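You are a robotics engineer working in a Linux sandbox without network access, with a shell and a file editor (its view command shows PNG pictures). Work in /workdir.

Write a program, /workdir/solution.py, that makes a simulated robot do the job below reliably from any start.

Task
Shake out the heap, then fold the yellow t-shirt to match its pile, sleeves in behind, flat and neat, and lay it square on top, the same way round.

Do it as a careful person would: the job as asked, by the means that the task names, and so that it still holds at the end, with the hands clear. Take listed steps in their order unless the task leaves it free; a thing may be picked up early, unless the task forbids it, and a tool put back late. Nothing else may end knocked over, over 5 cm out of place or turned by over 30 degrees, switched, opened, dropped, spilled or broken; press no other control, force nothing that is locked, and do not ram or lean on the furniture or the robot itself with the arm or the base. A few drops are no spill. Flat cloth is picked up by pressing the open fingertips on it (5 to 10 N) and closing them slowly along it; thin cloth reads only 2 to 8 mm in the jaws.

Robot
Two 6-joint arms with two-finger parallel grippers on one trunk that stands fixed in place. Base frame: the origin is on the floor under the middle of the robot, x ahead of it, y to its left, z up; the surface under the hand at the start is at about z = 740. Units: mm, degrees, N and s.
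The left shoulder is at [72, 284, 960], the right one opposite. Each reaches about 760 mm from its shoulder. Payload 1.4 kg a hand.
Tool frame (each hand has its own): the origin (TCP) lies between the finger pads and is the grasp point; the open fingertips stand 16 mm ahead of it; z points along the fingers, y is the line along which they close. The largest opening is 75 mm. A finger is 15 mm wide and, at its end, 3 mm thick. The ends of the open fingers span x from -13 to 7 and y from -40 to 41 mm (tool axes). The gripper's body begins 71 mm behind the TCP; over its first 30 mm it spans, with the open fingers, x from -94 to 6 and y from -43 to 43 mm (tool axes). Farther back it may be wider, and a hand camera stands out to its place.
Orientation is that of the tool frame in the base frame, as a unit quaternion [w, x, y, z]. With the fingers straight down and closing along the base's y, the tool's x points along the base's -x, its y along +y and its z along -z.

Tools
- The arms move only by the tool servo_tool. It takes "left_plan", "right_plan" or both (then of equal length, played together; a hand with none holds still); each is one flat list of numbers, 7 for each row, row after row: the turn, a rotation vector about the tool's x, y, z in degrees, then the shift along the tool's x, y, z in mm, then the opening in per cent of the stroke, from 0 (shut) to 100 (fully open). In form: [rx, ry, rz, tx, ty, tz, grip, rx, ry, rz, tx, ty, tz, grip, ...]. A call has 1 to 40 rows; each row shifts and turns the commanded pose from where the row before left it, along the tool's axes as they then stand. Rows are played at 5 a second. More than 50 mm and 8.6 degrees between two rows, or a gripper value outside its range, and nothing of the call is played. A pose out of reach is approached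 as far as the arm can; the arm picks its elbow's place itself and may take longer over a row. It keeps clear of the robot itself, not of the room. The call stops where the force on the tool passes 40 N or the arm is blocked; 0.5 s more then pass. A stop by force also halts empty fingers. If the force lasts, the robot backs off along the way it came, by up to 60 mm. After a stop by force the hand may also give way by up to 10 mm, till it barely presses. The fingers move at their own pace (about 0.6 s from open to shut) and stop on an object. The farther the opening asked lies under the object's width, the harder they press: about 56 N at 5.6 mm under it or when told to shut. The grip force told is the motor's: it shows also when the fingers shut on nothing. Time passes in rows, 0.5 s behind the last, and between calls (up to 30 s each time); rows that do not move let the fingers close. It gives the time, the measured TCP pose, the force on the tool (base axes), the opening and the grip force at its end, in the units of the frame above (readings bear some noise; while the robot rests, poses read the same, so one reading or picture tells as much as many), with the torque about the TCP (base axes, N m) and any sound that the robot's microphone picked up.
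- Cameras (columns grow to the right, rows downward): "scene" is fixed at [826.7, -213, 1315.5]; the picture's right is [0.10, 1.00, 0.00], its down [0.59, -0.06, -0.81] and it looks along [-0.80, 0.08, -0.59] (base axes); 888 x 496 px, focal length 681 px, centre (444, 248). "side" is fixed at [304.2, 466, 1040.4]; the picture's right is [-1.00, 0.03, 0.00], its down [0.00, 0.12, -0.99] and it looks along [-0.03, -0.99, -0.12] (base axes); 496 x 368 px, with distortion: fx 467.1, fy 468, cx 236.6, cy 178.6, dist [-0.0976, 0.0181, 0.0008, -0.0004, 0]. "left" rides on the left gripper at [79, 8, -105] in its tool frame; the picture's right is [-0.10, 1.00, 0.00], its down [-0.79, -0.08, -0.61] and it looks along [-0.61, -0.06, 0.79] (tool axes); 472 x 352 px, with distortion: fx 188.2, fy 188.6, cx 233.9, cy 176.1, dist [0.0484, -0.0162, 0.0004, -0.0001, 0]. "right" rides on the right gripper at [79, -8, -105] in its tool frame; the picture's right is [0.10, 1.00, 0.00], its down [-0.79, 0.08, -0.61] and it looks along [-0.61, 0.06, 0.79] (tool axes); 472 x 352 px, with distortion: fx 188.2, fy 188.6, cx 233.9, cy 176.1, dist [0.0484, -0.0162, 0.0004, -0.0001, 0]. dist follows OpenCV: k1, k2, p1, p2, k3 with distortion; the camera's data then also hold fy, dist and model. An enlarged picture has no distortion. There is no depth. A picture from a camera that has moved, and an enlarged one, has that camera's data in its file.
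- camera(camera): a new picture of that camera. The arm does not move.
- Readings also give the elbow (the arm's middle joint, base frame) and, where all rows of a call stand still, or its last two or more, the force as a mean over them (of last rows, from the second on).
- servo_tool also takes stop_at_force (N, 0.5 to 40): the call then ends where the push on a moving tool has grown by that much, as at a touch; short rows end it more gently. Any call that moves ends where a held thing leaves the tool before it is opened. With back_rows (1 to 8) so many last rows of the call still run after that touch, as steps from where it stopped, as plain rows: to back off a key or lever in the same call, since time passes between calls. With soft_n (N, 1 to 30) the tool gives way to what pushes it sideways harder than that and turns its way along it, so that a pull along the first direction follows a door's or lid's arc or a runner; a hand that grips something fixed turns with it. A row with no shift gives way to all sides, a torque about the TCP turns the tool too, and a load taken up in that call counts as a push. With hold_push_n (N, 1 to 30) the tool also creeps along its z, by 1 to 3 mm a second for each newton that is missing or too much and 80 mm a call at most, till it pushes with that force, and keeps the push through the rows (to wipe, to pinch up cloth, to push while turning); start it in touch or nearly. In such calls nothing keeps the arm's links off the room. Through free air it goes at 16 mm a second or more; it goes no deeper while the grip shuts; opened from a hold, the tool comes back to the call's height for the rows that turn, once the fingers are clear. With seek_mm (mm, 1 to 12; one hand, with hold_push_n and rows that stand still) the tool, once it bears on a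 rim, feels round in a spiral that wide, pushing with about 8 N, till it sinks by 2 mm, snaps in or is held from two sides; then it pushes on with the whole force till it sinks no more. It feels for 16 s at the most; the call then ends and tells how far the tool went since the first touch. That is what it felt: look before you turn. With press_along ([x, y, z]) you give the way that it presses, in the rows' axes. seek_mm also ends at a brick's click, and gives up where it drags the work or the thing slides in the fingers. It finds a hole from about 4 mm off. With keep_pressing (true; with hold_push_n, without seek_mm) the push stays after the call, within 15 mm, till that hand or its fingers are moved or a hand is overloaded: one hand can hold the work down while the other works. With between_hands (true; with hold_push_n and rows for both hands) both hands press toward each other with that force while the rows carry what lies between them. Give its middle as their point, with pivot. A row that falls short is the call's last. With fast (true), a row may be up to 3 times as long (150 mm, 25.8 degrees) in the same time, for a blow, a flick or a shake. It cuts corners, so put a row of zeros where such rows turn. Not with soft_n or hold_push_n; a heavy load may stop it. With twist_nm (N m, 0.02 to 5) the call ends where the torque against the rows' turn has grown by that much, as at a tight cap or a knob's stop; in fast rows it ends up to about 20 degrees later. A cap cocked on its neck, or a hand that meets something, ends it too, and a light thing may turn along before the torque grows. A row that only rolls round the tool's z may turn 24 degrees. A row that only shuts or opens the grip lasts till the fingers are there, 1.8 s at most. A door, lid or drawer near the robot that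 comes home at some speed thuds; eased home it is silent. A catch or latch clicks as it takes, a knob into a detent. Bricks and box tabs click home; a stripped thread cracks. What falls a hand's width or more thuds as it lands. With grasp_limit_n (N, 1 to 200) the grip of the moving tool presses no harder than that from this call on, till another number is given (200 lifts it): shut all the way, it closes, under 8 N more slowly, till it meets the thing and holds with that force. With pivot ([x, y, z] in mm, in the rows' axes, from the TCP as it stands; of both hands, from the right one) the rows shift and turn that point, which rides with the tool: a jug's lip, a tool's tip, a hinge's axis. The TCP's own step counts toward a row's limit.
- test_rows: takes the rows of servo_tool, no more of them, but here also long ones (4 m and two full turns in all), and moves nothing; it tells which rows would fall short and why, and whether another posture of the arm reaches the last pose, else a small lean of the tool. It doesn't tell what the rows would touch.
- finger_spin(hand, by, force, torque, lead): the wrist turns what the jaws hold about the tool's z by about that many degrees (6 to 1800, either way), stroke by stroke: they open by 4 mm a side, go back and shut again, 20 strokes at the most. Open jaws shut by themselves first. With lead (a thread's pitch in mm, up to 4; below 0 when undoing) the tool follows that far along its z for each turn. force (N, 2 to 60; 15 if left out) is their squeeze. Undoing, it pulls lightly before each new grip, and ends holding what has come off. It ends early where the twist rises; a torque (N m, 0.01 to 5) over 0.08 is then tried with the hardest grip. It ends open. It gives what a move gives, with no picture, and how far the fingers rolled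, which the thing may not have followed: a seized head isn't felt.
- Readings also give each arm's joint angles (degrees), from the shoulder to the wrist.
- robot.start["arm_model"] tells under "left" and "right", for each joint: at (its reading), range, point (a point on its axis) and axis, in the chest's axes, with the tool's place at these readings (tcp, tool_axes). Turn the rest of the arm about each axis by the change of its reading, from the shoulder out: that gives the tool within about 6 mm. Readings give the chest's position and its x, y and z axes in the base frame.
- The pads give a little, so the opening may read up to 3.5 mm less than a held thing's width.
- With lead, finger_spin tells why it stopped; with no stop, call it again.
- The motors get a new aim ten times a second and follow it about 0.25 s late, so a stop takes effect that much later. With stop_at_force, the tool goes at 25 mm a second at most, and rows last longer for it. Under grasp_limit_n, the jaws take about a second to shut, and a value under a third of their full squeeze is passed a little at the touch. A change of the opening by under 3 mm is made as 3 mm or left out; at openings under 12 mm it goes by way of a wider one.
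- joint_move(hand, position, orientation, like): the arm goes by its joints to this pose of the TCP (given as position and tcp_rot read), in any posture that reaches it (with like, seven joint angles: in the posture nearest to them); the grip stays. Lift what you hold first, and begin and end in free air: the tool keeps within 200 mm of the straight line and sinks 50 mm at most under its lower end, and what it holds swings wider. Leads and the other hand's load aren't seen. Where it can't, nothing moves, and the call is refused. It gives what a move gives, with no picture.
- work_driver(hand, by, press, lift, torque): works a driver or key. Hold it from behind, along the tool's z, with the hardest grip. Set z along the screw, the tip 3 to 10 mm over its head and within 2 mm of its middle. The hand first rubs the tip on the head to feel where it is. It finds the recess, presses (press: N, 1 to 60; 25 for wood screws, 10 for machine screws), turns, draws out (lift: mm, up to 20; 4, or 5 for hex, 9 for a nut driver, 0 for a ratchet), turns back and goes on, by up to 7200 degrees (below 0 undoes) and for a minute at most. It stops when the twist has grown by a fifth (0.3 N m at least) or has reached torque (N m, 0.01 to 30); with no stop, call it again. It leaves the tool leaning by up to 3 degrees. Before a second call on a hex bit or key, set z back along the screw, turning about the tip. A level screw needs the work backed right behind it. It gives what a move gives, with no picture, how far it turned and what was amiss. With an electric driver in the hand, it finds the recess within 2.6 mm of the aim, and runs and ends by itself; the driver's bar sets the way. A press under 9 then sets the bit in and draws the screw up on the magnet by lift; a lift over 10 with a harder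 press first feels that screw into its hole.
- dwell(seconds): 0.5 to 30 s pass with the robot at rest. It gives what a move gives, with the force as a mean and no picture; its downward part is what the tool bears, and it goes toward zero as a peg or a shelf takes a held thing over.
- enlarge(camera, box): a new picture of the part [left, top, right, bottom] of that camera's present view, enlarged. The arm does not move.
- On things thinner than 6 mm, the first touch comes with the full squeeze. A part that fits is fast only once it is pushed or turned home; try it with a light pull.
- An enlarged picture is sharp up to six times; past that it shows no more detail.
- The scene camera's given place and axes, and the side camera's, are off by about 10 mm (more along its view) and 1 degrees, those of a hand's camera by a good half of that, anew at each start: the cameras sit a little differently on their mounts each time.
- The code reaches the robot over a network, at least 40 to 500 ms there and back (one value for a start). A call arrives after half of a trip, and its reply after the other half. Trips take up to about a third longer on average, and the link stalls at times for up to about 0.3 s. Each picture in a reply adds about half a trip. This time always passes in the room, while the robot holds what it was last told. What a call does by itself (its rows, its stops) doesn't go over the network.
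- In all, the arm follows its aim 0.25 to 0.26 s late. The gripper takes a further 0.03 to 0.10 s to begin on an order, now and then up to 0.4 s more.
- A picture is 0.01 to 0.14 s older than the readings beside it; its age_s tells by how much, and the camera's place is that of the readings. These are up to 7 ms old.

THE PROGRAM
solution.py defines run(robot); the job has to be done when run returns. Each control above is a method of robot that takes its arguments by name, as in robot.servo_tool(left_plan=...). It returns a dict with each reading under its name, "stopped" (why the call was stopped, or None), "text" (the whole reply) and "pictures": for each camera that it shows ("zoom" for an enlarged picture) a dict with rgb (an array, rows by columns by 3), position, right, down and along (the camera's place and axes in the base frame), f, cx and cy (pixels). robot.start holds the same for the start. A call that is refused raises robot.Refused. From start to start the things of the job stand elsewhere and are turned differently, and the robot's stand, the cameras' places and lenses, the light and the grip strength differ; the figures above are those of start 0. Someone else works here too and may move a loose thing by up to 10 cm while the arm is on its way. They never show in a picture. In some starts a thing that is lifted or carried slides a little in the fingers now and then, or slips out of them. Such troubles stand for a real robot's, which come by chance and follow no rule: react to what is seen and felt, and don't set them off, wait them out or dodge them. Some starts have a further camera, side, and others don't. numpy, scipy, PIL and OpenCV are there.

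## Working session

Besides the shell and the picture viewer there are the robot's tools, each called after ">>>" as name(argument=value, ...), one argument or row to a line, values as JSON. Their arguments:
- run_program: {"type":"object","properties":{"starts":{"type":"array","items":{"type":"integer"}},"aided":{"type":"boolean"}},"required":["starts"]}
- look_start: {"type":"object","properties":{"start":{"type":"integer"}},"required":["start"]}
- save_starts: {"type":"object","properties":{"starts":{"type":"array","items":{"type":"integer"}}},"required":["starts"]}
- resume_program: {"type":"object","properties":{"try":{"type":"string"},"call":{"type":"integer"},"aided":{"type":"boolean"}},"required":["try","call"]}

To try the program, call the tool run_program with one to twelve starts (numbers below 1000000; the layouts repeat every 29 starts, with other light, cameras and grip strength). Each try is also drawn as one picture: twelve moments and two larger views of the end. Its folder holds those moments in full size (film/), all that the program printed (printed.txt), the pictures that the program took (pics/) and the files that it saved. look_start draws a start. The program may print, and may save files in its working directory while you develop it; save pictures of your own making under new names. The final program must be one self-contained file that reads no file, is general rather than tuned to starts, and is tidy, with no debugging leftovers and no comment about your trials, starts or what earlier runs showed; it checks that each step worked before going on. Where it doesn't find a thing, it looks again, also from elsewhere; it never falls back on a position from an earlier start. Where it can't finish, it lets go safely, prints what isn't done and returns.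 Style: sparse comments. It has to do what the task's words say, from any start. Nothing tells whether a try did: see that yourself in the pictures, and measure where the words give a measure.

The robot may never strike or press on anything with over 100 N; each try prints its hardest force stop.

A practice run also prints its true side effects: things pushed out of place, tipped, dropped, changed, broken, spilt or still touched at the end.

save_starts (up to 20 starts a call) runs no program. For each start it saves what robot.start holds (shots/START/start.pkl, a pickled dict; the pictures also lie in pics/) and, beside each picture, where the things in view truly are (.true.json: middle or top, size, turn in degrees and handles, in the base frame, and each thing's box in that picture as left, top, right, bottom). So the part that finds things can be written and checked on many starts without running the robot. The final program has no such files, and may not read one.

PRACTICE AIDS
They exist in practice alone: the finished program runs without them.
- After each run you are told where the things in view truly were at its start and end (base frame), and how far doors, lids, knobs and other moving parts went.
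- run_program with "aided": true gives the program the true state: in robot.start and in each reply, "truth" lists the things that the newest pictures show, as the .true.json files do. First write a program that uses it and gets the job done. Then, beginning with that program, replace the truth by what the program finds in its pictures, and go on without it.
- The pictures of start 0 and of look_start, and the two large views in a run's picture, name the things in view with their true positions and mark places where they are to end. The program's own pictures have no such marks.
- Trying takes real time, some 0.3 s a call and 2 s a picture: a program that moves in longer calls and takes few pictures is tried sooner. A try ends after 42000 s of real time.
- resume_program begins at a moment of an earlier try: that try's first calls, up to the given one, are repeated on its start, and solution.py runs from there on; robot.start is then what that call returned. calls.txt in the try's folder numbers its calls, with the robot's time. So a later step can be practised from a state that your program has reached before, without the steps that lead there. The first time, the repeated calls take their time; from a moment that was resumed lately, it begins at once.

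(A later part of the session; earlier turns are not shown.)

View /workdir/v/a.jpg

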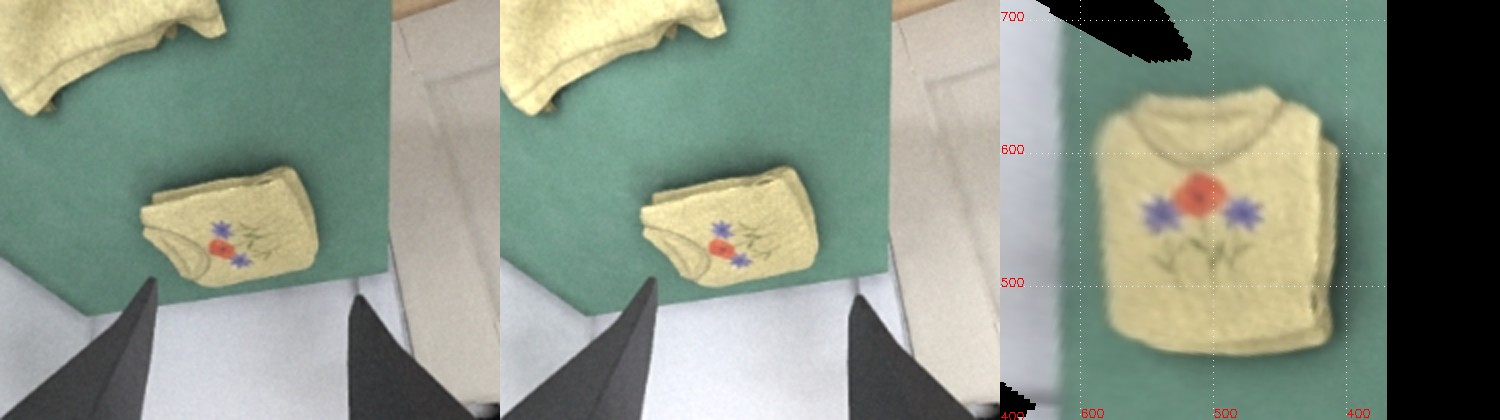

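```bash
cd /workdir/dev; ls; wc -l p_*.py dv.py mk.py fake.py; cat p_geo.py p_rig.py
```

```text
M10.pkl
M13.pkl
M19.pkl
M21.pkl
M27.pkl
M28.pkl
MM10.pkl
MM13.pkl
MM19.pkl
MM21.pkl
MM27.pkl
MM28.pkl
X10.pkl
X19.pkl
X21.pkl
ba.py
ba2.py
dv.py
e1.py
e10.py
e11.py
e12.py
e14.py
e15.py
e16.py
e17.py
e2.py
e21.py
e22.py
e23.py
e24.py
e25.py
e26.py
e28.py
e3.py
e4.py
e5.py
fake.py
fakeviews.json
kin.py
ld.py
lib0.py
mcache.pkl
mk.py
mo.py
newcal.pkl
old
p_geo.py
p_job.py
p_rig.py
p_see.py
pics.py
piles.pkl
probe.pkl
sh.py
t.py
t_bench.py
t_cal.py
t_cal2.py
t_col.py
t_fit.py
t_gap.py
t_guard.py
t_lay.py
t_newcal.py
t_pile.py
t_seg.py
t_tri.py
t_tri2.py
t_tri3.py
t_tri4.py
t_view.py
two.py
vis.py
  275 p_geo.py
  276 p_job.py
  175 p_rig.py
  196 p_see.py
  191 dv.py
   21 mk.py
   50 fake.py
 1184 total
import re

import cv2
import numpy as np
from scipy import ndimage
from scipy.optimize import least_squares, minimize
from scipy.spatial.transform import Rotation

TABLE = 740.0
X, Y, UP = np.eye(3)
BASE = {"left": np.array([60.0, 300.0, 960.0]), "right": np.array([60.0, -300.0, 960.0])}
UPPER, FORE, ELBOW_KINK = 264.0, 252.2, 13.76
LINKS = np.array([[0, 0, UPPER], [-60.0, 0, 245.0], [0, 0, 74.0]])
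# A hand's position is the point between its fingertips; all offsets are in tool axes.
TCP_TO_TIP = np.array([-3.0, 0.0, 16.0])
WRIST_TO_TIP = np.array([41.0, 0.0, 182.4])
FINGERTIPS = np.array([[7.3, -40.0, 0.0], [7.3, 40.0, 0.0]])


class Failed(Exception):
    pass


class Stopped(Failed):
    pass


# ---------------------------------------------------------------- geometry

def unit(v):
    v = np.asarray(v, float)
    return v / (np.linalg.norm(v) + 1e-12)


def rot(axis, deg):
    if np.ndim(deg):
        return turned(np.outer(deg, unit(axis)))
    return cv2.Rodrigues(unit(axis) * np.radians(deg))[0]


def rotvec(R):
    return np.degrees(Rotation.from_matrix(R).as_rotvec())


def turned(deg):
    return Rotation.from_rotvec(np.radians(deg)).as_matrix()


def heading(v):
    return np.degrees(np.arctan2(v[1], v[0]))


def toward(deg):
    return np.array([np.cos(np.radians(deg)), np.sin(np.radians(deg))])


def wrap(deg, period=360.0):
    return (deg + period / 2) % period - period / 2


def left_of(v):
    return np.array([-v[1], v[0]])


def at(xy, height=0.0):
    return np.array([xy[0], xy[1], TABLE + height])


def radial(hand, p):
    return heading(np.asarray(p[:2]) - BASE[hand][:2])


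def axes_of(hand, p, stance):
    """Tool axes for a stance: (lean outward from straight down, lean sideways, roll)."""
    lean, side, roll = stance
    return rot(UP, radial(hand, p)) @ rot(Y, 180 - lean) @ rot(X, -side) @ rot(UP, roll)


def stance_of(hand, p, R):
    M = rot(UP, -radial(hand, p)) @ R
    lean = np.degrees(np.arctan2(M[0, 2], -M[2, 2]))
    return np.array([lean, np.degrees(np.arcsin(np.clip(M[1, 2], -1, 1))), np.degrees(np.arctan2(M[1, 0], M[1, 1]))])


def forward(hand, q):
    R = rot(UP, q[0])
    p = BASE[hand] + R @ [20.0, 0, 0]
    for angle, link in zip(q[1:4], LINKS):
        R = R @ rot(Y, angle)
        p = p + R @ link
    R = R @ rot(X, -q[4]) @ rot(UP, q[5])
    return p + R @ WRIST_TO_TIP, R


def inverse(hand, p, R):
    """Joint angles for a pose (or many), and by how many mm the arm could still stretch."""
    wx, wy, wz = (p - R @ WRIST_TO_TIP - BASE[hand]).T
    base = np.arctan2(wy, wx)
    x, y, up = np.moveaxis(R, (-2, -1), (0, 1))
    out, across = x * np.cos(base) + y * np.sin(base), y * np.cos(base) - x * np.sin(base)
    pitch = np.arctan2(out[2], up[2]) % (2 * np.pi)
    r = np.hypot(wx, wy) - 20 - 74 * np.sin(pitch)
    h = wz - 74 * np.cos(pitch)
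    d = np.hypot(r, h)
    bend = np.arccos(np.clip((d * d - UPPER ** 2 - FORE ** 2) / (2 * UPPER * FORE), -1, 1))
    shoulder = np.arctan2(r, h) - np.arctan2(FORE * np.sin(bend), UPPER + FORE * np.cos(bend))
    elbow = bend + np.radians(ELBOW_KINK)
    unrolled = out * np.cos(pitch) - up * np.sin(pitch)
    wrist = pitch - shoulder - elbow, np.arcsin(np.clip(across[2], -1, 1)), np.arctan2(-unrolled[1], unrolled[0])
    return np.degrees([base, shoulder, elbow, *wrist]), UPPER + FORE - d


def slack(hand, p, R):
    """Margin to the nearest limit of reach or of a joint; negative when out of reach."""
    q, spare = inverse(hand, p, R)
    return np.min([0.7 * spare, 118 - q[1], q[1] + 55, 155 - q[2], 88 - abs(q[3]), 88 - abs(q[4]), 116 - abs(q[5])], axis=0)


# ---------------------------------------------------------------- cameras

def orthonormal(M):
    u, _, vt = np.linalg.svd(M)
    return u @ vt


def nominal_mount(hand):
    s = 1.0 if hand == "left" else -1.0
    axes = np.array([[-0.0995 * s, 0.995, 0.0], [-0.787, -0.079 * s, -0.612], [-0.609, -0.061 * s, 0.791]])
    return np.array([82.0, 7.5 * s, -121.0]), orthonormal(axes.T)


class View:
    def __init__(self, picture, hand):
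        self.hand = hand
        self.rgb = np.ascontiguousarray(picture["rgb"])
        self.K = np.array([[picture["f"], 0, picture["cx"]], [0, picture.get("fy", picture["f"]), picture["cy"]], [0, 0, 1.0]])
        self.dist = np.zeros(5) if picture.get("dist") is None else np.asarray(picture["dist"], float)
        self.p = np.asarray(picture["position"], float)
        self.R = orthonormal(np.column_stack([picture["right"], picture["down"], picture["along"]]))
        place, axes = nominal_mount(hand)
        tool = self.R @ axes.T
        self.q = inverse(hand, self.p - tool @ place, tool)[0]

    def project(self, points):
        c = (np.asarray(points, float) - self.p) @ self.R
        z = np.maximum(c[..., 2], 1e-6)
        x, y = c[..., 0] / z, c[..., 1] / z
        r2 = x * x + y * y
        k1, k2, p1, p2 = self.dist[:4]
        s = 1 + k1 * r2 + k2 * r2 * r2
        u = self.K[0, 0] * (x * s + 2 * p1 * x * y + p2 * (r2 + 2 * x * x)) + self.K[0, 2]
        v = self.K[1, 1] * (y * s + p1 * (r2 + 2 * y * y) + 2 * p2 * x * y) + self.K[1, 2]
        return np.where((r2 < 2.6)[..., None], np.stack([u, v], -1), -1000.0)

    def bearings(self, pixels):
        xy = cv2.undistortPoints(np.asarray(pixels, float).reshape(-1, 1, 2), self.K, self.dist).reshape(-1, 2)
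        b = np.column_stack([xy, np.ones(len(xy))])
        return b / np.linalg.norm(b, axis=1, keepdims=True)

    def on_plane(self, pixels, height=0.0):
        rays = self.bearings(pixels) @ self.R.T
        return self.p[:2] + rays[:, :2] * ((TABLE + height - self.p[2]) / np.minimum(rays[:, 2:], -1e-3))


class Calibration:
    """Joint offsets, sag under gravity and the camera's seat, found from the hand's own pictures."""

    SPREAD = np.r_[1.5, 0.03, 0.8, 1.8, 1.5, 3.5, [7.0] * 3, [0.4] * 3, 0.02, [0.15] * 3]
    MEAN = np.r_[np.zeros(14), 0.6, -0.55]

    def __init__(self, hand):
        self.hand = hand
        self.x = self.MEAN.copy()
        self.gripper = None

    def error(self, q):
        s, e, w, yaw = np.radians(q[1:5])
        hand = np.sin(s + e + w) * np.cos(yaw)
        fore = np.sin(s + e - 0.24) + 0.4 * hand
        load = np.array([np.sin(s) + 0.7 * fore, fore, hand, -np.cos(s + e + w) * np.sin(yaw)])
        return self.x[:6] + np.r_[0.0, self.x[12:] * load, 0.0]

    def true_pose(self, p, R):
        q = inverse(self.hand, p, R)[0]
        return forward(self.hand, q + self.error(q))

    def read_pose(self, p, R):
        q = inverse(self.hand, p, R)[0]
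        return forward(self.hand, q - self.error(q))

    def mount(self):
        place, axes = nominal_mount(self.hand)
        return place + self.x[6:9], turned(self.x[9:12]) @ axes

    def correct(self, view):
        p, R = forward(self.hand, view.q + self.error(view.q))
        place, axes = self.mount()
        view.p, view.R = p + R @ place, R @ axes
        return view


def calibrate(cals, views):
    """Fits both arms at once so that their pictures agree; the right arm's base defines the frame."""
    tips = {}
    for hand, cal in cals.items():
        own = [v for v in views if v.hand == hand]
        cal.gripper = gripper_mask(own)
        tips[hand] = own[0].bearings(fingertips(cal.gripper))
    i, j, a, b = matches(views, cals)

    def residuals(x):
        rest = [x[len(x) // 2] * 50]
        for (hand, cal), part in zip(cals.items(), np.split(x, 2)):
            cal.x = part
            place, axes = cal.mount()
            rest += [*np.cross(FINGERTIPS - place, tips[hand] @ axes.T).ravel() * 3, *(part - cal.MEAN) / cal.SPREAD * 3]
        for v in views:
            cals[v.hand].correct(v)
        P, R = np.array([v.p for v in views]), np.array([v.R for v in views])
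        ra, rb = np.einsum("nij,nj->ni", R[i], a), np.einsum("nij,nj->ni", R[j], b)
        na, nb = np.cross(P[i] - P[j], ra), np.cross(P[i] - P[j], rb)
        return 190 * np.sum(na * rb, 1) / np.sqrt(np.sum(na * na + nb * nb, 1) + 1), rest

    x = np.tile(Calibration.MEAN, 2)
    for scale in (4.0, 1.5, 0.7):
        def robust(x):
            off, rest = residuals(x)
            return np.r_[np.sign(off) * scale * np.sqrt(np.log1p((off / scale) ** 2)), rest]
        x = least_squares(robust, x, x_scale=np.tile(Calibration.SPREAD, 2), max_nfev=8).x
    return np.percentile(np.abs(residuals(x)[0]), 40)


def gripper_mask(views):
    """The hand's own parts: dark and unchanged through all the views."""
    stack = np.array([cv2.GaussianBlur(v.rgb, (3, 3), 0) for v in views]).astype(np.float32)
    stack /= np.percentile(stack, 90)
    dark = np.percentile(stack.max(3), 75, axis=0)
    level = cv2.threshold((np.clip(dark, 0, 1) * 255).astype(np.uint8), 0, 1, cv2.THRESH_OTSU)[1]
    labels, _ = ndimage.label(level == 0)
    h, w = labels.shape
    return ndimage.binary_fill_holes(labels == np.bincount(labels[-h // 5:, w // 3:-w // 3].ravel())[1:].argmax() + 1)


def fingertips(gripper):
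    top = np.where(gripper.any(0), gripper.argmax(0), len(gripper))
    middle = int(np.mean(np.nonzero(top < top.min() + 60)))
    tips = []
    for side in (np.arange(middle), np.arange(middle, len(top))):
        row = top[side].min()
        tips.append([side[top[side] <= row + 2].mean(), row - 0.5])
    return np.array(tips)


def matches(views, cals):
    free = {h: (~ndimage.binary_dilation(c.gripper, iterations=4)).astype(np.uint8) for h, c in cals.items()}
    sift = cv2.SIFT_create(1200, contrastThreshold=0.008)
    found = []
    for v in views:
        points, d = sift.detectAndCompute(cv2.cvtColor(v.rgb, cv2.COLOR_RGB2GRAY), free[v.hand])
        found.append((v.bearings(np.array([k.pt for k in points]) - 0.25), np.sqrt(d / d.sum(1, keepdims=True))))
    pairs = []
    for i, (bi, di) in enumerate(found):
        for j, (bj, dj) in enumerate(found[:i]):
            m = np.array([(a.queryIdx, a.trainIdx) for a, b in cv2.BFMatcher().knnMatch(di, dj, k=2) if a.distance < 0.78 * b.distance])
            if len(m) < 12:
                continue
            a, b = bi[m[:, 0]], bj[m[:, 1]]
            _, good = cv2.findEssentialMat(a[:, :2] / a[:, 2:], b[:, :2] / b[:, 2:], np.eye(3), cv2.RANSAC, 0.999, 1 / 190)
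            if good is not None and good.sum() >= 10:
                keep = np.nonzero(good.ravel())[0]
                keep = keep[::1 + len(keep) // 50]
                pairs += [(i, j, a[k], b[k]) for k in keep]
    if len(pairs) < 100:
        raise Failed("too few landmarks to calibrate the hand camera")
    return [np.array(column) for column in zip(*pairs)]


# ---------------------------------------------------------------- moving

BULK = np.array([[82.0, 0, -121], [9, -30, -87], [9, 30, -87], [-80, -30, -90], [-80, 30, -90]])
LEANS = np.array([1.5 * k * sign for k in range(70) for sign in (1, -1)])
CLEARANCE, BEAM = 125.0, 175.0


def reachable(hand, p, R, front=None):
    """Whether the arm takes these poses with its camera and body clear of the table and of the beam that bears the arms."""
    parts = np.asarray(p)[..., None, :] + BULK @ np.swapaxes(R, -1, -2)
    clear = parts[..., 2] > min(TABLE, np.min(p[..., 2])) + 18
    if front is not None:
        clear |= parts[..., :2] @ front[:2] < front[2] - 35
    clear &= (parts[..., 0] > BEAM) | (parts[..., 2] > 930)
    return (slack(hand, p, R) >= 3) & clear.all(-1)


def within_reach(hand, p, stance, front=None):
    """The nearest pose that the arm reaches: first by leaning the tool, then by falling short."""
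    p = np.array(p, float)
    side, roll = np.clip(stance[1:], [-75, -108], [75, 108])
    leans = np.clip(stance[0] + LEANS, -50, 100)
    for _ in range(80):
        good = reachable(hand, p, axes_of(hand, p, (leans, side, roll)), front)
        if good.any():
            return p, np.array([leans[good.argmax()], side, roll])
        out = p - BASE[hand]
        p = p - 4 * unit(out) * np.sign(np.linalg.norm(out) - 400)
    raise Failed("a pose lies out of reach")


def skeleton(hand, p, R):
    q = inverse(hand, p, R)[0]
    M = rot(UP, q[0])
    joints = [BASE[hand] - 70 * UP, BASE[hand] + 20 * M[:, 0]]
    for angle, link in zip(q[1:4], LINKS):
        M = M @ rot(Y, angle)
        joints.append(joints[-1] + M @ link)
    joints = np.array(joints + [p + R @ part for part in ([-41, 0, -106], [3, 0, -46], [-41, 0, -106], [58, 0, -121])])
    return np.linspace(joints[:-1], joints[1:], 8).reshape(-1, 3)


def gap(poses):
    left, right = (skeleton(h, *poses[h]) for h in BASE)
    return np.linalg.norm(left[:, None] - right, axis=2).min()


def polar(hand, head, radius, z):
    return np.r_[BASE[hand][:2] + radius * toward(head), z]


class Rig:
    def __init__(self, robot):
        self.robot, self.last = robot, robot.start
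        self.cal = {h: Calibration(h) for h in BASE}
        self.front = None
        self.command = {h: self.reading(h) for h in BASE}
        self.grip = {h: min(100.0, robot.start[h + "_opening"] / 0.75) for h in BASE}

    def reading(self, hand):
        w, x, y, z = self.last[hand + "_tcp_rot"]
        R = Rotation.from_quat([x, y, z, w]).as_matrix()
        return self.last[hand + "_position"] + R @ TCP_TO_TIP, R

    def position(self, hand):
        return self.cal[hand].true_pose(*self.reading(hand))[0]

    def target(self, hand):
        p, R = self.cal[hand].true_pose(*self.command[hand])
        return p, stance_of(hand, p, R)

    def force(self, hand):
        return np.array(self.last[hand + "_ft_force"], float)

    def opening(self, hand):
        return self.last[hand + "_opening"]

    def plan(self, paths, speed, turn):
        """Poses row by row. A path's points are (position, stance, grip); None keeps the one before."""
        now = {h: np.r_[(*self.target(h), self.grip[h])] for h in paths}
        rows = {h: [] for h in paths}
        for points in zip(*paths.values()):
            ends = {}
            for h, (p, stance, grip, *_) in zip(paths, points):
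                p, stance = within_reach(h, now[h][:3] if p is None else p, now[h][3:6] if stance is None else stance, self.front)
                ends[h] = np.r_[p, stance, now[h][6] if grip is None else grip]
            count = max([1, *points[0][3:]] + [np.linalg.norm((ends[h] - now[h])[:3]) / speed for h in paths]
                        + [(np.linalg.norm((ends[h] - now[h])[3:6])) / turn for h in paths])
            for h in paths:
                for k in np.linspace(0, 1, int(np.ceil(count - 0.05)) + 1)[1:]:
                    state = now[h] + k * (ends[h] - now[h])
                    p, stance = within_reach(h, state[:3], state[3:6], self.front)
                    rows[h].append((*self.cal[h].read_pose(p, axes_of(h, p, stance)), state[6]))
            now = ends
        return rows

    def rows(self, paths, speed, turn):
        """The servo rows of each hand, and the commanded pose after each row."""
        rows, poses = {h: [] for h in paths}, {h: [self.command[h]] for h in paths}
        for step in zip(*self.plan(paths, speed, turn).values()):
            now = {**self.command, **{h: pose[:2] for h, pose in zip(paths, step)}}
            if gap(now) < min(CLEARANCE, gap(self.command) - 5):
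                raise Stopped("the arms would come too close")
            turns = {h: rotvec(poses[h][-1][1].T @ now[h][1]) for h in paths}
            shifts = {h: now[h][0] - poses[h][-1][0] for h in paths}
            parts = 1 + int(max(max(np.linalg.norm(turns[h]) / 25, np.linalg.norm(shifts[h]) / 140) for h in paths))
            for h, (_, _, grip) in zip(paths, step):
                for _ in range(parts):
                    p, R = poses[h][-1]
                    spin, shift = turns[h] / parts, shifts[h] / parts
                    rows[h].append([*spin, *(R.T @ shift + TCP_TO_TIP - turned(spin) @ TCP_TO_TIP), grip])
                    poses[h].append((p + shift, R @ turned(spin)))
        return rows, poses

    def possible(self, **paths):
        try:
            rows, _ = self.rows(paths, 110.0, 24.0)
            reply = self.robot.test_rows(**{h + "_plan": np.ravel(r[:40]).tolist() for h, r in rows.items()})
        except (Failed, self.robot.Refused):
            return False
        return "fall short" not in reply["text"]

    def go(self, speed=60.0, turn=12.0, **paths):
        """Moves one or both hands; raises Stopped if the motion is cut short."""
        rows, poses = self.rows(paths, speed, turn)
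        for first in range(0, len(next(iter(rows.values()))), 40):
            part = {h: np.array(r[first:first + 40]) for h, r in rows.items()}
            every = np.vstack(list(part.values()))
            fast = np.linalg.norm(every[:, :3], axis=1).max() > 8.5 or np.linalg.norm(every[:, 3:6], axis=1).max() > 49
            self.last = self.robot.servo_tool(fast=bool(fast), **{h + "_plan": r.ravel().tolist() for h, r in part.items()})
            short = re.search(r"out of reach, approached as far as the arm can: row (\d+)", self.last["text"])
            for h, r in part.items():
                done = min(int(short.group(1)), len(r)) if short else len(r)
                self.command[h], self.grip[h] = poses[h][first + done], r[done - 1, 6]
                if self.last["stopped"]:
                    self.command[h] = self.reading(h)
                    self.grip[h] = 0.0 if self.opening(h) < 12 else min(100.0, self.opening(h) / 0.75)
            if short or self.last["stopped"]:
                raise Stopped(self.last["stopped"] or "a pose was out of reach")

    def view(self, hand):
        view = self.cal[hand].correct(View(self.robot.camera(camera=hand)["pictures"][hand], hand))
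        if self.cal[hand].gripper is not None:
            view.clear = ~ndimage.binary_dilation(self.cal[hand].gripper, iterations=5)
            view.clear[:2] = view.clear[:, :2] = view.clear[:, -2:] = False
        return view

    def look(self, hand, p, stance):
        self.go(**{hand: [(p, stance, 100), (None, None, None)]})
        return self.view(hand)

    def park(self, hand):
        self.go(**{hand: [(PARKED[hand], (10, 0, 0), 100)]})

    def calibrate(self):
        self.park("left")
        views = [self.look("right", polar("right", *pose[:3]), pose[3:]) for pose in SURVEY["right"]]
        self.park("right")
        views += [self.look("left", polar("left", *pose[:3]), pose[3:]) for pose in SURVEY["left"]]
        self.park("left")
        self.fit = calibrate(self.cal, views)
        return views


PARKED = {"left": np.array([330.0, 200.0, 985.0]), "right": np.array([280.0, -400.0, 995.0])}
# heading, radius, height; lean, side lean, roll
SURVEY = {
    "right": [(-30, 230, 985, 0, 0, 0), (-25, 330, 995, 5, 15, -50), (-22, 465, 955, 10, 20, -95), (-8, 545, 935, 25, 0, -60),
              (5, 570, 965, 35, -15, 0), (22, 485, 985, 22, -15, 50), (25, 365, 995, 10, -25, 95), (10, 265, 1025, 10, 0, 45),
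              (0, 310, 1125, 32, 0, 0), (15, 175, 965, 15, 20, -20), (-15, 205, 925, 10, -20, 25), (0, 325, 925, -15, 0, 0)],
    "left": [(-45, 385, 985, 15, 0, 0), (-42, 525, 965, 25, -20, 60), (-48, 590, 965, 35, -10, 100), (-55, 610, 950, 40, 10, 10),
             (-62, 550, 975, 28, 20, -50), (-62, 445, 1035, 25, 10, -95), (-55, 410, 1115, 38, -15, -20), (-52, 485, 895, 15, 0, 25)],
}
```

```bash
cd /workdir/dev; cat p_see.py
```

```text
# ---------------------------------------------------------------- seeing

CELL = 2.0
ORIGIN = np.array([-40.0, -880.0])
GRID = ORIGIN + CELL * np.stack(np.meshgrid(np.arange(540), np.arange(560), indexing="ij"), -1)


def chroma(rgb):
    logs = np.log(cv2.GaussianBlur(rgb.astype(np.float32), (0, 0), 0.8) + 4)
    return logs[..., :2] - logs[..., 1:]


def table_colour(views):
    tints = np.vstack([chroma(v.rgb)[v.clear][::7] for v in views])
    tints = tints[tints[:, 0] < -0.12]
    colour = np.median(tints, axis=0)
    for _ in range(3):
        colour = tints[np.linalg.norm(tints - colour, axis=1) < 0.06].mean(0)
    return colour


def classes(view, colour):
    """Per pixel, from 0 to 1: yellow cloth, bare table, red print, blue print."""
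    a, b = np.moveaxis(chroma(view.rgb) - colour, -1, 0)
    soft = lambda x: np.clip(0.5 + x / 0.08, 0, 1)
    yellow = soft(np.minimum.reduce([a - 0.19, b - 0.05, 0.32 + 0.6 * b - a]))
    table = soft(np.minimum(0.15 - a, b + 0.12))
    return np.dstack([yellow, table, soft(a - 0.62 - 0.7 * np.maximum(b, 0)), soft(np.minimum(-0.27 - b, 0.45 - a))]).astype(np.float32)


def disc(mm):
    size = 2 * int(mm / CELL) + 1
    return cv2.getStructuringElement(cv2.MORPH_ELLIPSE, (size, size))


def grown(mask, mm):
    return (cv2.dilate if mm > 0 else cv2.erode)(mask.astype(np.uint8), disc(abs(mm))) > 0


def pieces(mask, least=1500.0):
    labels, count = ndimage.label(mask)
    areas = np.bincount(labels.ravel())[1:] * CELL ** 2
    return [labels == k + 1 for k in np.argsort(-areas) if areas[k] >= least]


def sample(field, points):
    cells = np.moveaxis((np.asarray(points, float) - ORIGIN) / CELL, -1, 0)
    return ndimage.map_coordinates(field.astype(np.float32), cells.reshape(2, -1), order=1, mode="nearest").reshape(cells.shape[1:])


def outline(mask):
    contours, _ = cv2.findContours(mask.astype(np.uint8), cv2.RETR_EXTERNAL, cv2.CHAIN_APPROX_NONE)
    return ORIGIN + CELL * max(contours, key=len)[:, 0, ::-1]


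def inside(polygon):
    cells = ((np.asarray(polygon) - ORIGIN) / CELL)[:, ::-1]
    return cv2.fillPoly(np.zeros(GRID.shape[:2], np.uint8), [np.round(cells * 8).astype(np.int32)], 1, shift=3) > 0


class TopView:
    """The views drawn onto a level plane. Cloth is what no good view sees as bare table."""

    def __init__(self, views, colour, height=3.0):
        plane = np.dstack([GRID, np.full(GRID.shape[:2], TABLE + height)]).astype(np.float32)
        layers, steep = [], []
        for v in views:
            u, w = np.moveaxis(v.project(plane).astype(np.float32), -1, 0)
            layers.append(cv2.remap(np.dstack([classes(v, colour), v.rgb]), u, w, cv2.INTER_LINEAR))
            ray = plane - v.p
            span = np.linalg.norm(ray, axis=-1)
            steep.append(cv2.remap(v.clear.astype(np.uint8), u, w, cv2.INTER_NEAREST) * (ray[..., 2] / span) ** 2 * 400 / span)
        layers, steep = np.array(layers), np.array(steep, np.float32)
        weight = (steep / (steep.max(0) + 1e-6)) ** 8
        blend = np.einsum("vij,vijc->ijc", weight, layers) / (weight.sum(0)[..., None] + 1e-6)
        self.quality = steep.max(0)
        self.rgb = blend[..., 4:]
        good = steep > 0.3 * self.quality
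        self.table = np.max(layers[..., 1] * good, axis=0) > 0.5
        self.surely_table = np.sum((layers[..., 1] > 0.5) * good, axis=0) > 0.8 * good.sum(0)
        self.yellow, self.red, self.blue = (blend[..., k] > 0.5 for k in (0, 2, 3))
        body = grown(grown((self.yellow | self.blue | self.red) & ~self.table, -3), 3)
        self.cloth = ndimage.binary_fill_holes(grown(grown(body, 6), -6)) & ~self.table


def misplacement(view, colour, mask, xy, height=3.0):
    """How far the mapped cloth near xy lies from where a close view shows it, and how well the two then agree."""
    reach, search = 28, 11
    i, j = np.round((xy - ORIGIN) / CELL).astype(int)
    patch = ORIGIN + CELL * (np.stack(np.mgrid[-reach:reach + 1, -reach:reach + 1], -1) + [i, j])
    u, w = np.moveaxis(view.project(np.dstack([patch, np.full(patch.shape[:2], TABLE + height)])).astype(np.float32), -1, 0)
    kinds = classes(view, colour)
    lit = view.rgb.max(2) > 0.25 * np.percentile(view.rgb, 90)
    seen = cv2.remap((kinds[..., 0] - kinds[..., 1]) * lit, u, w, cv2.INTER_LINEAR)
    size = reach + search
    mapped = np.pad(mask, size)[i:i + 2 * size + 1, j:j + 2 * size + 1].astype(np.float32) * 2 - 1
    score = cv2.matchTemplate(mapped, seen, cv2.TM_CCORR) / (np.abs(seen).sum() + 50)
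    shifts = -CELL * np.stack(np.mgrid[-search:search + 1, -search:search + 1], -1)
    best = np.unravel_index(np.argmax(score - (shifts ** 2).sum(-1) * 1e-4), score.shape)
    return shifts[best], score[best]


def extreme(points, direction, depth=23.0):
    """The middle of the cloth that lies farthest along a direction."""
    reach = points @ unit(direction)
    tip = points[reach.argmax()]
    return points[(reach > reach.max() - depth) & (np.linalg.norm(points - tip, axis=1) < 100)].mean(0)


def distances(mask):
    """Signed distance to the mask's edge, positive outside."""
    inner, outer = (cv2.distanceTransform(m.astype(np.uint8), cv2.DIST_L2, 5) for m in (mask, ~mask))
    return CELL * np.where(mask, 0.5 - inner, outer - 0.5)


# Half the outline of a flat t-shirt: across from its middle, and down from beside the neck.
HALF = np.array([(0, 15), (30, 12), (48, 0), (125, 38), (230, 100), (174, 168), (141, 152), (140, 390), (0, 390)], float)
EDGES = ("neck", "neck", "shoulder", "sleeve", "sleeve", "sleeve", "side", "hem")
HEM, PRINT = HALF[7], np.array([0.0, 80.0])
TRACE = [(name, sign, p * [sign, 1]) for sign in (1, -1) for name, a, b in zip(EDGES, HALF, HALF[1:])
         for p in np.linspace(a, b, int(np.linalg.norm(b - a) / 12) + 1, endpoint=False)]
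PART, SIDE, POINTS = (np.array(column) for column in zip(*TRACE))


class Shape:
    """A flat t-shirt's place on the table."""

    def __init__(self, neck, down):
        self.neck, self.down, self.across = np.asarray(neck, float), unit(down), left_of(unit(down))

    def place(self, points):
        return self.neck + np.asarray(points, float) @ [self.across, self.down]

    def local(self, points):
        return (points - self.neck) @ np.transpose([self.across, self.down])

    def area(self):
        return inside(self.place(np.vstack([HALF, HALF[::-1] * [-1, 1]])))


def fit_shirt(mask, flower):
    """The flat t-shirt whose outline follows the mask best, with the misfit at each point of that outline."""
    field, middle = distances(mask), np.array([0.0, 190.0])
    weight = np.where(PART == "sleeve", 0.5, 1.0)
    centres = GRID[mask].mean(0) + np.mgrid[-72:73:12, -72:73:12].reshape(2, -1).T

    def cost(centres, angle, limit):
        shape = Shape((0, 0), toward(angle))
        off = np.abs(sample(field, centres[:, None] + shape.place(POINTS - middle)))
        total = np.minimum(off, limit) @ weight / weight.sum()
        if flower is not None:
            total += 0.15 * np.linalg.norm(centres + shape.place(PRINT - middle) - flower, axis=1)
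        return total

    coarse = np.array([cost(centres, angle, 30) for angle in range(0, 360, 6)])
    starts = np.argsort(coarse.min(1))[:6]
    best = min((minimize(lambda x: cost(x[None, :2], x[2], 20)[0], x, method="Nelder-Mead",
                         options=dict(initial_simplex=x + np.vstack([np.zeros(3), np.diag([6, 6, 3])]), xatol=0.3, fatol=0.02))
                for x in (np.r_[centres[coarse[k].argmin()], 6.0 * k] for k in starts)), key=lambda r: r.fun)
    shape = Shape(best.x[:2] - toward(best.x[2]) * middle[1], toward(best.x[2]))
    shape.off, shape.cost = sample(field, shape.place(POINTS)), best.fun
    return shape


def front_edge(surface):
    """The table's edge that faces the robot, as a unit normal into the table and its distance."""
    rim = outline(surface)
    best = 0
    for angle in np.arange(-80, 80, 0.5):
        into = toward(angle)
        facing = rim[(sample(surface, rim + 25 * into) > 0.5) & (sample(surface, rim - 25 * into) < 0.5)]
        counts = np.convolve(np.histogram(facing @ into, np.arange(150, 600, 2))[0], np.ones(4), "same")
        if counts.max() > best:
            best, points = counts.max(), facing[np.abs(facing @ into - 150 - 2 * counts.argmax()) < 6]
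    normal = np.linalg.svd(points - points.mean(0), full_matrices=False)[2][1]
    normal *= np.sign(normal @ points[0])
    return np.r_[normal, np.mean(points @ normal)]


class Box:
    """A folded shirt's outline: its middle, the way its collar points, its width and its length."""

    def __init__(self, mask, collar):
        rim = outline(mask)
        angle = cv2.minAreaRect(rim.astype(np.float32))[2]
        self.collar = toward(heading(collar) + wrap(angle - heading(collar), 90))
        self.across = left_of(self.collar)
        low, high = np.percentile(rim @ np.transpose([self.across, self.collar]), [6, 94], axis=0)
        self.middle = (low + high) / 2 @ [self.across, self.collar]
        self.size = high - low
        self.fill = mask.sum() * CELL ** 2 / np.prod(self.size)

    def place(self, across, along):
        return self.middle + across * self.across + along * self.collar
```

```bash
cd /workdir/dev; cat p_job.py
```

```text
# ---------------------------------------------------------------- handling cloth

def tool_axes(closing, tilt=(0.0, 0.0)):
    """Fingers down and closing along a heading, then tilted by a horizontal vector of degrees."""
    return turned(np.r_[-left_of(tilt), 0]) @ rot(UP, closing - 90) @ rot(Y, 180)


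class Hands(Rig):
    def pinch_pose(self, hand, xy, closing, tolerance=40.0, height=0.0, turn=0.0, beside=None):
        """A pose with both fingertips on the cloth, closing along a heading or near it, with room to turn."""
        off, flip, tilt = (a.ravel() for a in np.meshgrid(np.arange(-90, 90, 7.5), (0, 180), np.arange(-64, 65, 4.0)))
        R = rot(UP, closing + off + flip - 90) @ rot(Y, 180 - tilt)
        p = at(xy, height) + np.outer(7.5 * np.abs(np.sin(np.radians(tilt))), UP)
        roll = inverse(hand, p, R)[0][5]
        good = reachable(hand, p, R, self.front) & (slack(hand, p - 20 * UP, R) > 3) & (slack(hand, p + 50 * UP, R) > 3) & (abs(roll) < 103)
        cost = (off / tolerance) ** 2 + (tilt / 35) ** 2 + (roll / 200) ** 2 + (np.maximum(abs(roll - turn) - 105, 0) / 30) ** 2
        cost += (np.maximum(BEAM + 70 - (p + R @ BULK[0])[:, 0], 0) / 30) ** 2
        for k in sorted(np.nonzero(good)[0], key=cost.__getitem__):
            if beside is None or gap({**beside, hand: (p[k], R[k])}) > CLEARANCE + 12:
                return p[k], stance_of(hand, p[k], R[k])
        return None

    def approach(self, poses, grips, above):
        paths = {}
        for h, (p, stance) in poses.items():
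            now = self.target(h)[0]
            paths[h] = [(np.r_[now[:2], max(now[2], p[2] + 90)], None, None), (p + 90 * UP, stance, grips[h]), (p + above * UP, None, None)]
        self.go(speed=75, turn=16, **paths)

    def aim(self, hand, p, mask, height=3.0):
        """The command that brings the hovering hand over p, by its own camera and its tracking error."""
        shift, agreement = misplacement(self.view(hand), self.colour, mask, p[:2], height)
        lag, self.shift = self.position(hand) - self.target(hand)[0], shift
        self.note("aim", hand, shift, agreement, lag)
        if agreement < 0.6:
            raise Failed("the cloth is not where it was seen")
        return p + np.r_[shift - lag[:2], 0]

    def pressing(self, hand, p, depth):
        """The command that presses at p; a stretched arm would slide outward."""
        out = (p - BASE[hand])[:2]
        return p - depth * np.r_[unit(out) * np.interp(np.linalg.norm(out), [480, 700], [0, 0.5]), 1]

    def press(self, points, depth):
        for _ in range(4):
            self.go(speed=18, **{h: [(self.pressing(h, p, depth[h]), None, None)] for h, p in points.items()})
            short = [h for h in points if self.position(h)[2] - self.target(h)[0][2] < 11]
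            if not short:
                return
            depth.update({h: depth[h] + 8 for h in short})

    def pinch(self, mask, **grips):
        """Each grip is a place, the heading of its outward normal and the opening. Tells whether all took hold."""
        poses, beside = {}, None
        for h, (xy, closing, _, *rest) in grips.items():
            poses[h] = self.pinch_pose(h, xy, closing, *rest, beside=beside)
            if poses[h] is None:
                raise Failed("the cloth lies out of reach")
            beside = {h: (poses[h][0], axes_of(h, *poses[h]))}
        width = {h: g[2] / 0.75 for h, g in grips.items()}
        self.approach(poses, width, 28)
        points = {h: self.aim(h, p, mask) for h, (p, _) in poses.items()}
        depth = {h: np.interp(np.linalg.norm((p - BASE[h])[:2]), [350, 700], [9, 24]) for h, p in points.items()}
        self.press(points, depth)
        self.note("pressed", *points)
        paths = {}
        for h, p in points.items():
            # The inner fingertip stays where it is, so that the rest of the cloth is not dragged.
            closing = toward(self.closing(h))
            inward = np.r_[-closing * np.clip(2 * closing @ toward(grips[h][1]), -1, 1) * (grips[h][2] - 3) / 2, 0]
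            paths[h] = [(self.pressing(h, p + inward * k, depth[h] + sink), None, width[h] * max(0, 1 - 1.2 * k))
                        for k, sink in ((0.35, 0), (0.7, 2), (1, 0), (1, 3))] + [(p + inward + 12 * UP, None, 0)]
        self.go(**paths)
        self.note("pinched", *points)
        return self.holding(*points)

    def holding(self, *hands):
        return all(self.opening(h) > 0.6 for h in hands)

    def tilted(self, hand, p, tilt, turn=0.0):
        """The stance at p that keeps the present closing heading, turned, and tilts the fingers."""
        return stance_of(hand, p, tool_axes(self.closing(hand) + turn, tilt))

    def let_go(self, width=36, **away):
        """Opens a little and draws the fingers off, each hand its given way, and up."""
        steps = ((2, 0, 0.6), (4, 1, 1), (12, 6, 1), (24, 22, 1), (36, 70, 1))
        self.go(**{h: [(self.target(h)[0] + np.r_[way * a, b], None, width * c) for a, b, c in steps] for h, way in away.items()})

    def closing(self, hand):
        R = axes_of(hand, *self.target(hand))
        upright = turned(np.degrees(np.arccos(-R[2, 2])) * unit(np.cross(R[:, 2], -UP))) @ R
        return heading(upright[:2, 1])

    def upright(self, hand, p, closing):
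        """A stance with the fingers down; the left hand leans away from the right arm when it comes near."""
        stance = stance_of(hand, p, tool_axes(closing))
        if hand == "right":
            return stance
        return 30, np.interp(p[:2] @ self.along, [-40, 100], [-25, 0]), np.clip(stance[2], -30, 20)

    def take_line(self):
        """Notes how far apart the hands hold the cloth and how they stand to the line between them."""
        line = (self.position("right") - self.position("left"))[:2]
        self.apart = np.linalg.norm(line)
        self.twist = {h: self.closing(h) - heading(line) for h in BASE}

    def line(self, left, back, height):
        """Both hands holding the cloth square to back, the left one over left."""
        across = -left_of(back)
        points = {"left": at(left, height), "right": at(left + across * self.apart, height)}
        return {h: (p, self.upright(h, p, heading(across) + self.twist[h]), None) for h, p in points.items()}

    def both(self, rows):
        return {h: [row[h] for row in rows] for h in BASE}

    def span(self):
        return np.linalg.norm(self.position("left") - self.position("right"))

    def stretch(self, middle, back, height, step):
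        """Draws the hands apart until the cloth holds them back."""
        while self.apart < 520:
            self.apart += step
            self.go(**self.both([self.line(middle + left_of(back) * self.apart / 2, back, height)]))
            deficit = np.linalg.norm(self.target("left")[0] - self.target("right")[0]) - self.span()
            self.note("stretch", self.apart, self.span())
            if deficit > 16 or not self.holding(*BASE):
                break
        self.apart = self.span() + 2

    def lane(self, inset, back):
        """Where the middle of the held edge comes to lie: as far from the pile as the arms and the clutter allow."""
        for u in range(-140, 80, 15):
            middle = self.along * u + self.into * (self.edge + inset)
            left = middle + left_of(back) * self.apart / 2
            room = np.linspace(middle + left_of(back) * 150, middle - left_of(back) * 230, 40) - back * 45
            rows = [self.line(left + back * 200, back, 170), self.line(left + back * 40, back, 30), self.line(left, back, 5)]
            if not sample(self.clutter, room).any() and np.allclose(within_reach("left", *rows[-1]["left"][:2], self.front)[0], at(left, 5)):
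                if self.possible(**self.both(rows)):
                    return middle
        raise Failed("there is no room to lay the shirt out")

    def shake_and_lay(self, inset, angle, step):
        """Lifts what both hands hold, stretches and shakes it, and draws it out over the table."""
        back, drop = toward(heading(self.along) - angle), HEM[1]
        self.take_line()
        now = {h: self.target(h)[0] for h in BASE}
        over = self.along * 230 + self.into * (self.edge + inset + 20)
        shift = np.r_[(over - (now["left"] + now["right"])[:2] / 2) * 0.3, 140]
        row = lambda middle, height: self.line(middle + left_of(back) * self.apart / 2, back, height)
        self.go(speed=55, **self.both([{h: (now[h] + shift, None, None) for h in BASE}, row(over, drop + 40)]))
        self.stretch(over, back, drop + 40, step)
        self.note("hung", *BASE)
        if not self.holding(*BASE):
            raise Failed("the shirt slipped out of the fingers")
        self.go(speed=140, turn=20, **self.both([row(over, drop + 120), row(over, drop + 25)] * 2 + [row(over, drop + 50)]))
        end = self.lane(inset, back)
        drop = np.interp(self.apart, [300, 400], [drop, drop - 70])
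        start = end + back * (drop + 65)
        self.note("lane", end, self.apart)
        self.go(speed=25, **self.both([row(start, drop + 50)]))
        self.go(speed=42, **self.both([row(start - back * 12, drop - 50), row(end + back * drop * 0.6, drop * 0.42),
                                       row(end + back * 50, 28), row(end, 6)]))
        self.note("laid", *BASE)
        held = self.holding(*BASE)
        self.let_go(left=left_of(back), right=-back * 0.5)
        self.clear_left()
        return held

    def clear_left(self):
        p = self.target("left")[0]
        self.go(speed=90, turn=18, left=[(0.5 * (p + PARKED["left"]) + 30 * UP, (25, 0, 0), None), (PARKED["left"], (10, 0, 0), 100)])

    def survey(self, xy, near=-190, far=170):
        """Views from above of the table around xy."""
        head, radius = radial("right", xy), np.linalg.norm(xy - BASE["right"][:2])
        radii = np.clip(np.linspace(radius + near + 30, radius + far - 110, 3 if far - near > 300 else 2), 220, 500)
        now = self.target("right")[0]
        if now[2] < TABLE + 100:
            self.go(right=[(now + 90 * UP, None, None)])
        return [self.look("right", polar("right", head, r, 1000), (0, 0, 0)) for r in radii]

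    def fold(self, grip, normal, origin, inward):
        """Turns the edge at grip, whose outward normal is given, over the line through origin."""
        turn = wrap(heading(normal - 2 * (normal @ inward) * inward) - heading(normal), 180)
        turn = np.clip(turn, -60, 60) * (abs(turn) < 75)
        if not self.pinch(self.mask, right=(grip, heading(normal), 30, 30, 0, turn)):
            return False
        half = (origin - grip) @ inward - 2
        start = self.position("right")[:2]
        goal = grip + self.shift + 2 * half * inward
        points = [at(start + (goal - start) * (1 - np.cos(a)) / 2, 13 + max(0, 0.7 * half - 13) * np.sin(a)) for a in np.radians([50, 90, 130, 160, 180])]
        self.go(speed=35, turn=14, right=[(p, self.tilted("right", p, -inward * 45 * k, turn * k), None) for p, k in zip(points, (0.2, 0.5, 0.8, 1, 1))])
        held = self.holding("right")
        self.note("folded", "right")
        self.let_go(right=inward)
        return held

    def fold_side(self, shape, sign):
        local = shape.local(self.cloth) * [sign, 1]
        for zone, normal in ((local[:, 1] < 215, (0.85, 0.53)), (local[:, 1] > 300, (0.8, 0.6))):
            normal = (normal * np.array([sign, 1])) @ [shape.across, shape.down]
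            part = self.cloth[zone & (local[:, 0] > 95)]
            if len(part) > 50:
                grip = extreme(part, normal, 26)
                self.note("fold", grip, shape.local(grip))
                self.fold(grip, normal, shape.place((sign * 88, 0)), -sign * shape.across)

    def fold_in_half(self, strip):
        """Turns the hem end of the strip over onto its collar end."""
        up, far = strip.collar, strip.across * np.sign(strip.across @ self.into)
        normals = {h: unit(side * far - up) for h, side in zip(BASE, (-1, 1))}
        if not self.pinch(self.mask, **{h: (extreme(self.cloth, n, 24), heading(n), 36, 35) for h, n in normals.items()}):
            return False
        first = {h: self.position(h)[:2] for h in BASE}
        half = {h: ((self.cloth @ up).max() - 28 - first[h] @ up) / 2 for h in BASE}
        rows = []
        for a in np.radians([35, 65, 95, 125, 150, 168, 180]):
            points = {h: at(first[h] + up * half[h] * (1 - np.cos(a)), 18 + (0.75 * half[h] - 18) * np.sin(a)) for h in BASE}
            rows.append({h: (p, self.upright(h, p, self.closing(h)), None) for h, p in points.items()})
        self.go(speed=38, **self.both(rows))
        self.note("halved", *BASE)
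        held = self.holding(*BASE)
        self.let_go(left=unit(up - far), right=unit(up + far))
        self.clear_left()
        return held

    def slide(self, start, goal, turn, closing, height=4.0):
        """Presses the open fingertips on the cloth and slides it over the table, turning it."""
        p, stance = self.pinch_pose("right", start, closing, 200, height, turn)
        self.approach({"right": (p, stance)}, {"right": 100}, 30)
        lag = np.r_[(self.position("right") - self.target("right")[0])[:2], 0]
        depth = {"right": np.interp(np.linalg.norm((p - BASE["right"])[:2]), [350, 700], [11, 28])}
        self.press({"right": p - lag}, depth)
        first = heading(axes_of("right", p, stance)[:2, 1])
        path = []
        for k in np.linspace(0, 1, 5)[1:]:
            q = at(start + (goal - start) * k, height)
            path.append((self.pressing("right", q, depth["right"]), stance_of("right", q, tool_axes(first + turn * k)), None))
        self.go(speed=24, turn=8, right=path)
        self.note("slid", "right")
        self.go(right=[(at(goal, height + 15), None, None), (at(goal, height + 90), None, None)])

    def learn_bench(self, views):
        self.colour = table_colour(views)
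        top = TopView(views, self.colour)
        self.front = front_edge(pieces(grown(grown(top.surely_table, -4), 4))[0])
        self.into, self.along, self.edge = self.front[:2], left_of(self.front[:2]), self.front[2]
        raised = TopView(views, self.colour, 30)
        boxes = [(Box(m, self.into), m) for m in pieces(raised.cloth, 12000) if (raised.yellow & m).sum() > 0.7 * m.sum()]
        if len(boxes) < 2:
            raise Failed("the heap and the pile were not both found")
        self.pile, pile = max(boxes, key=lambda b: b[0].fill + (raised.blue & b[1]).sum() * 1e-3)
        self.pile_area = grown(pile, 14)
        heap = next(m for _, m in boxes if m is not pile)
        self.middle = GRID[heap].mean(0)
        self.clutter = grown(grown(~top.table & (top.quality > 0.2) & (GRID @ self.into > self.edge + 50) & ~grown(heap, 45), -6), 6)

    def see_shirt(self, views):
        self.top = TopView(views, self.colour, 4)
        found = pieces(self.top.cloth & ~grown(self.clutter, 10), 8000)
        if not found:
            raise Failed("the shirt is not to be seen")
        self.mask = min(found, key=lambda m: np.linalg.norm(GRID[m] - self.middle, axis=1).min())
        self.middle = GRID[self.mask].mean(0)
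        self.cloth = GRID[self.mask & (GRID @ self.into > self.edge + 6)]

    def corner(self, direction):
        return extreme(self.cloth, direction)

    def pinch_both(self, left, right, outward):
        return self.pinch(self.mask, left=(left, radial("left", left) + 90, 30, 25), right=(right, heading(outward), 30, 45, 0, -40))

    def note(self, *what):
        pass
```

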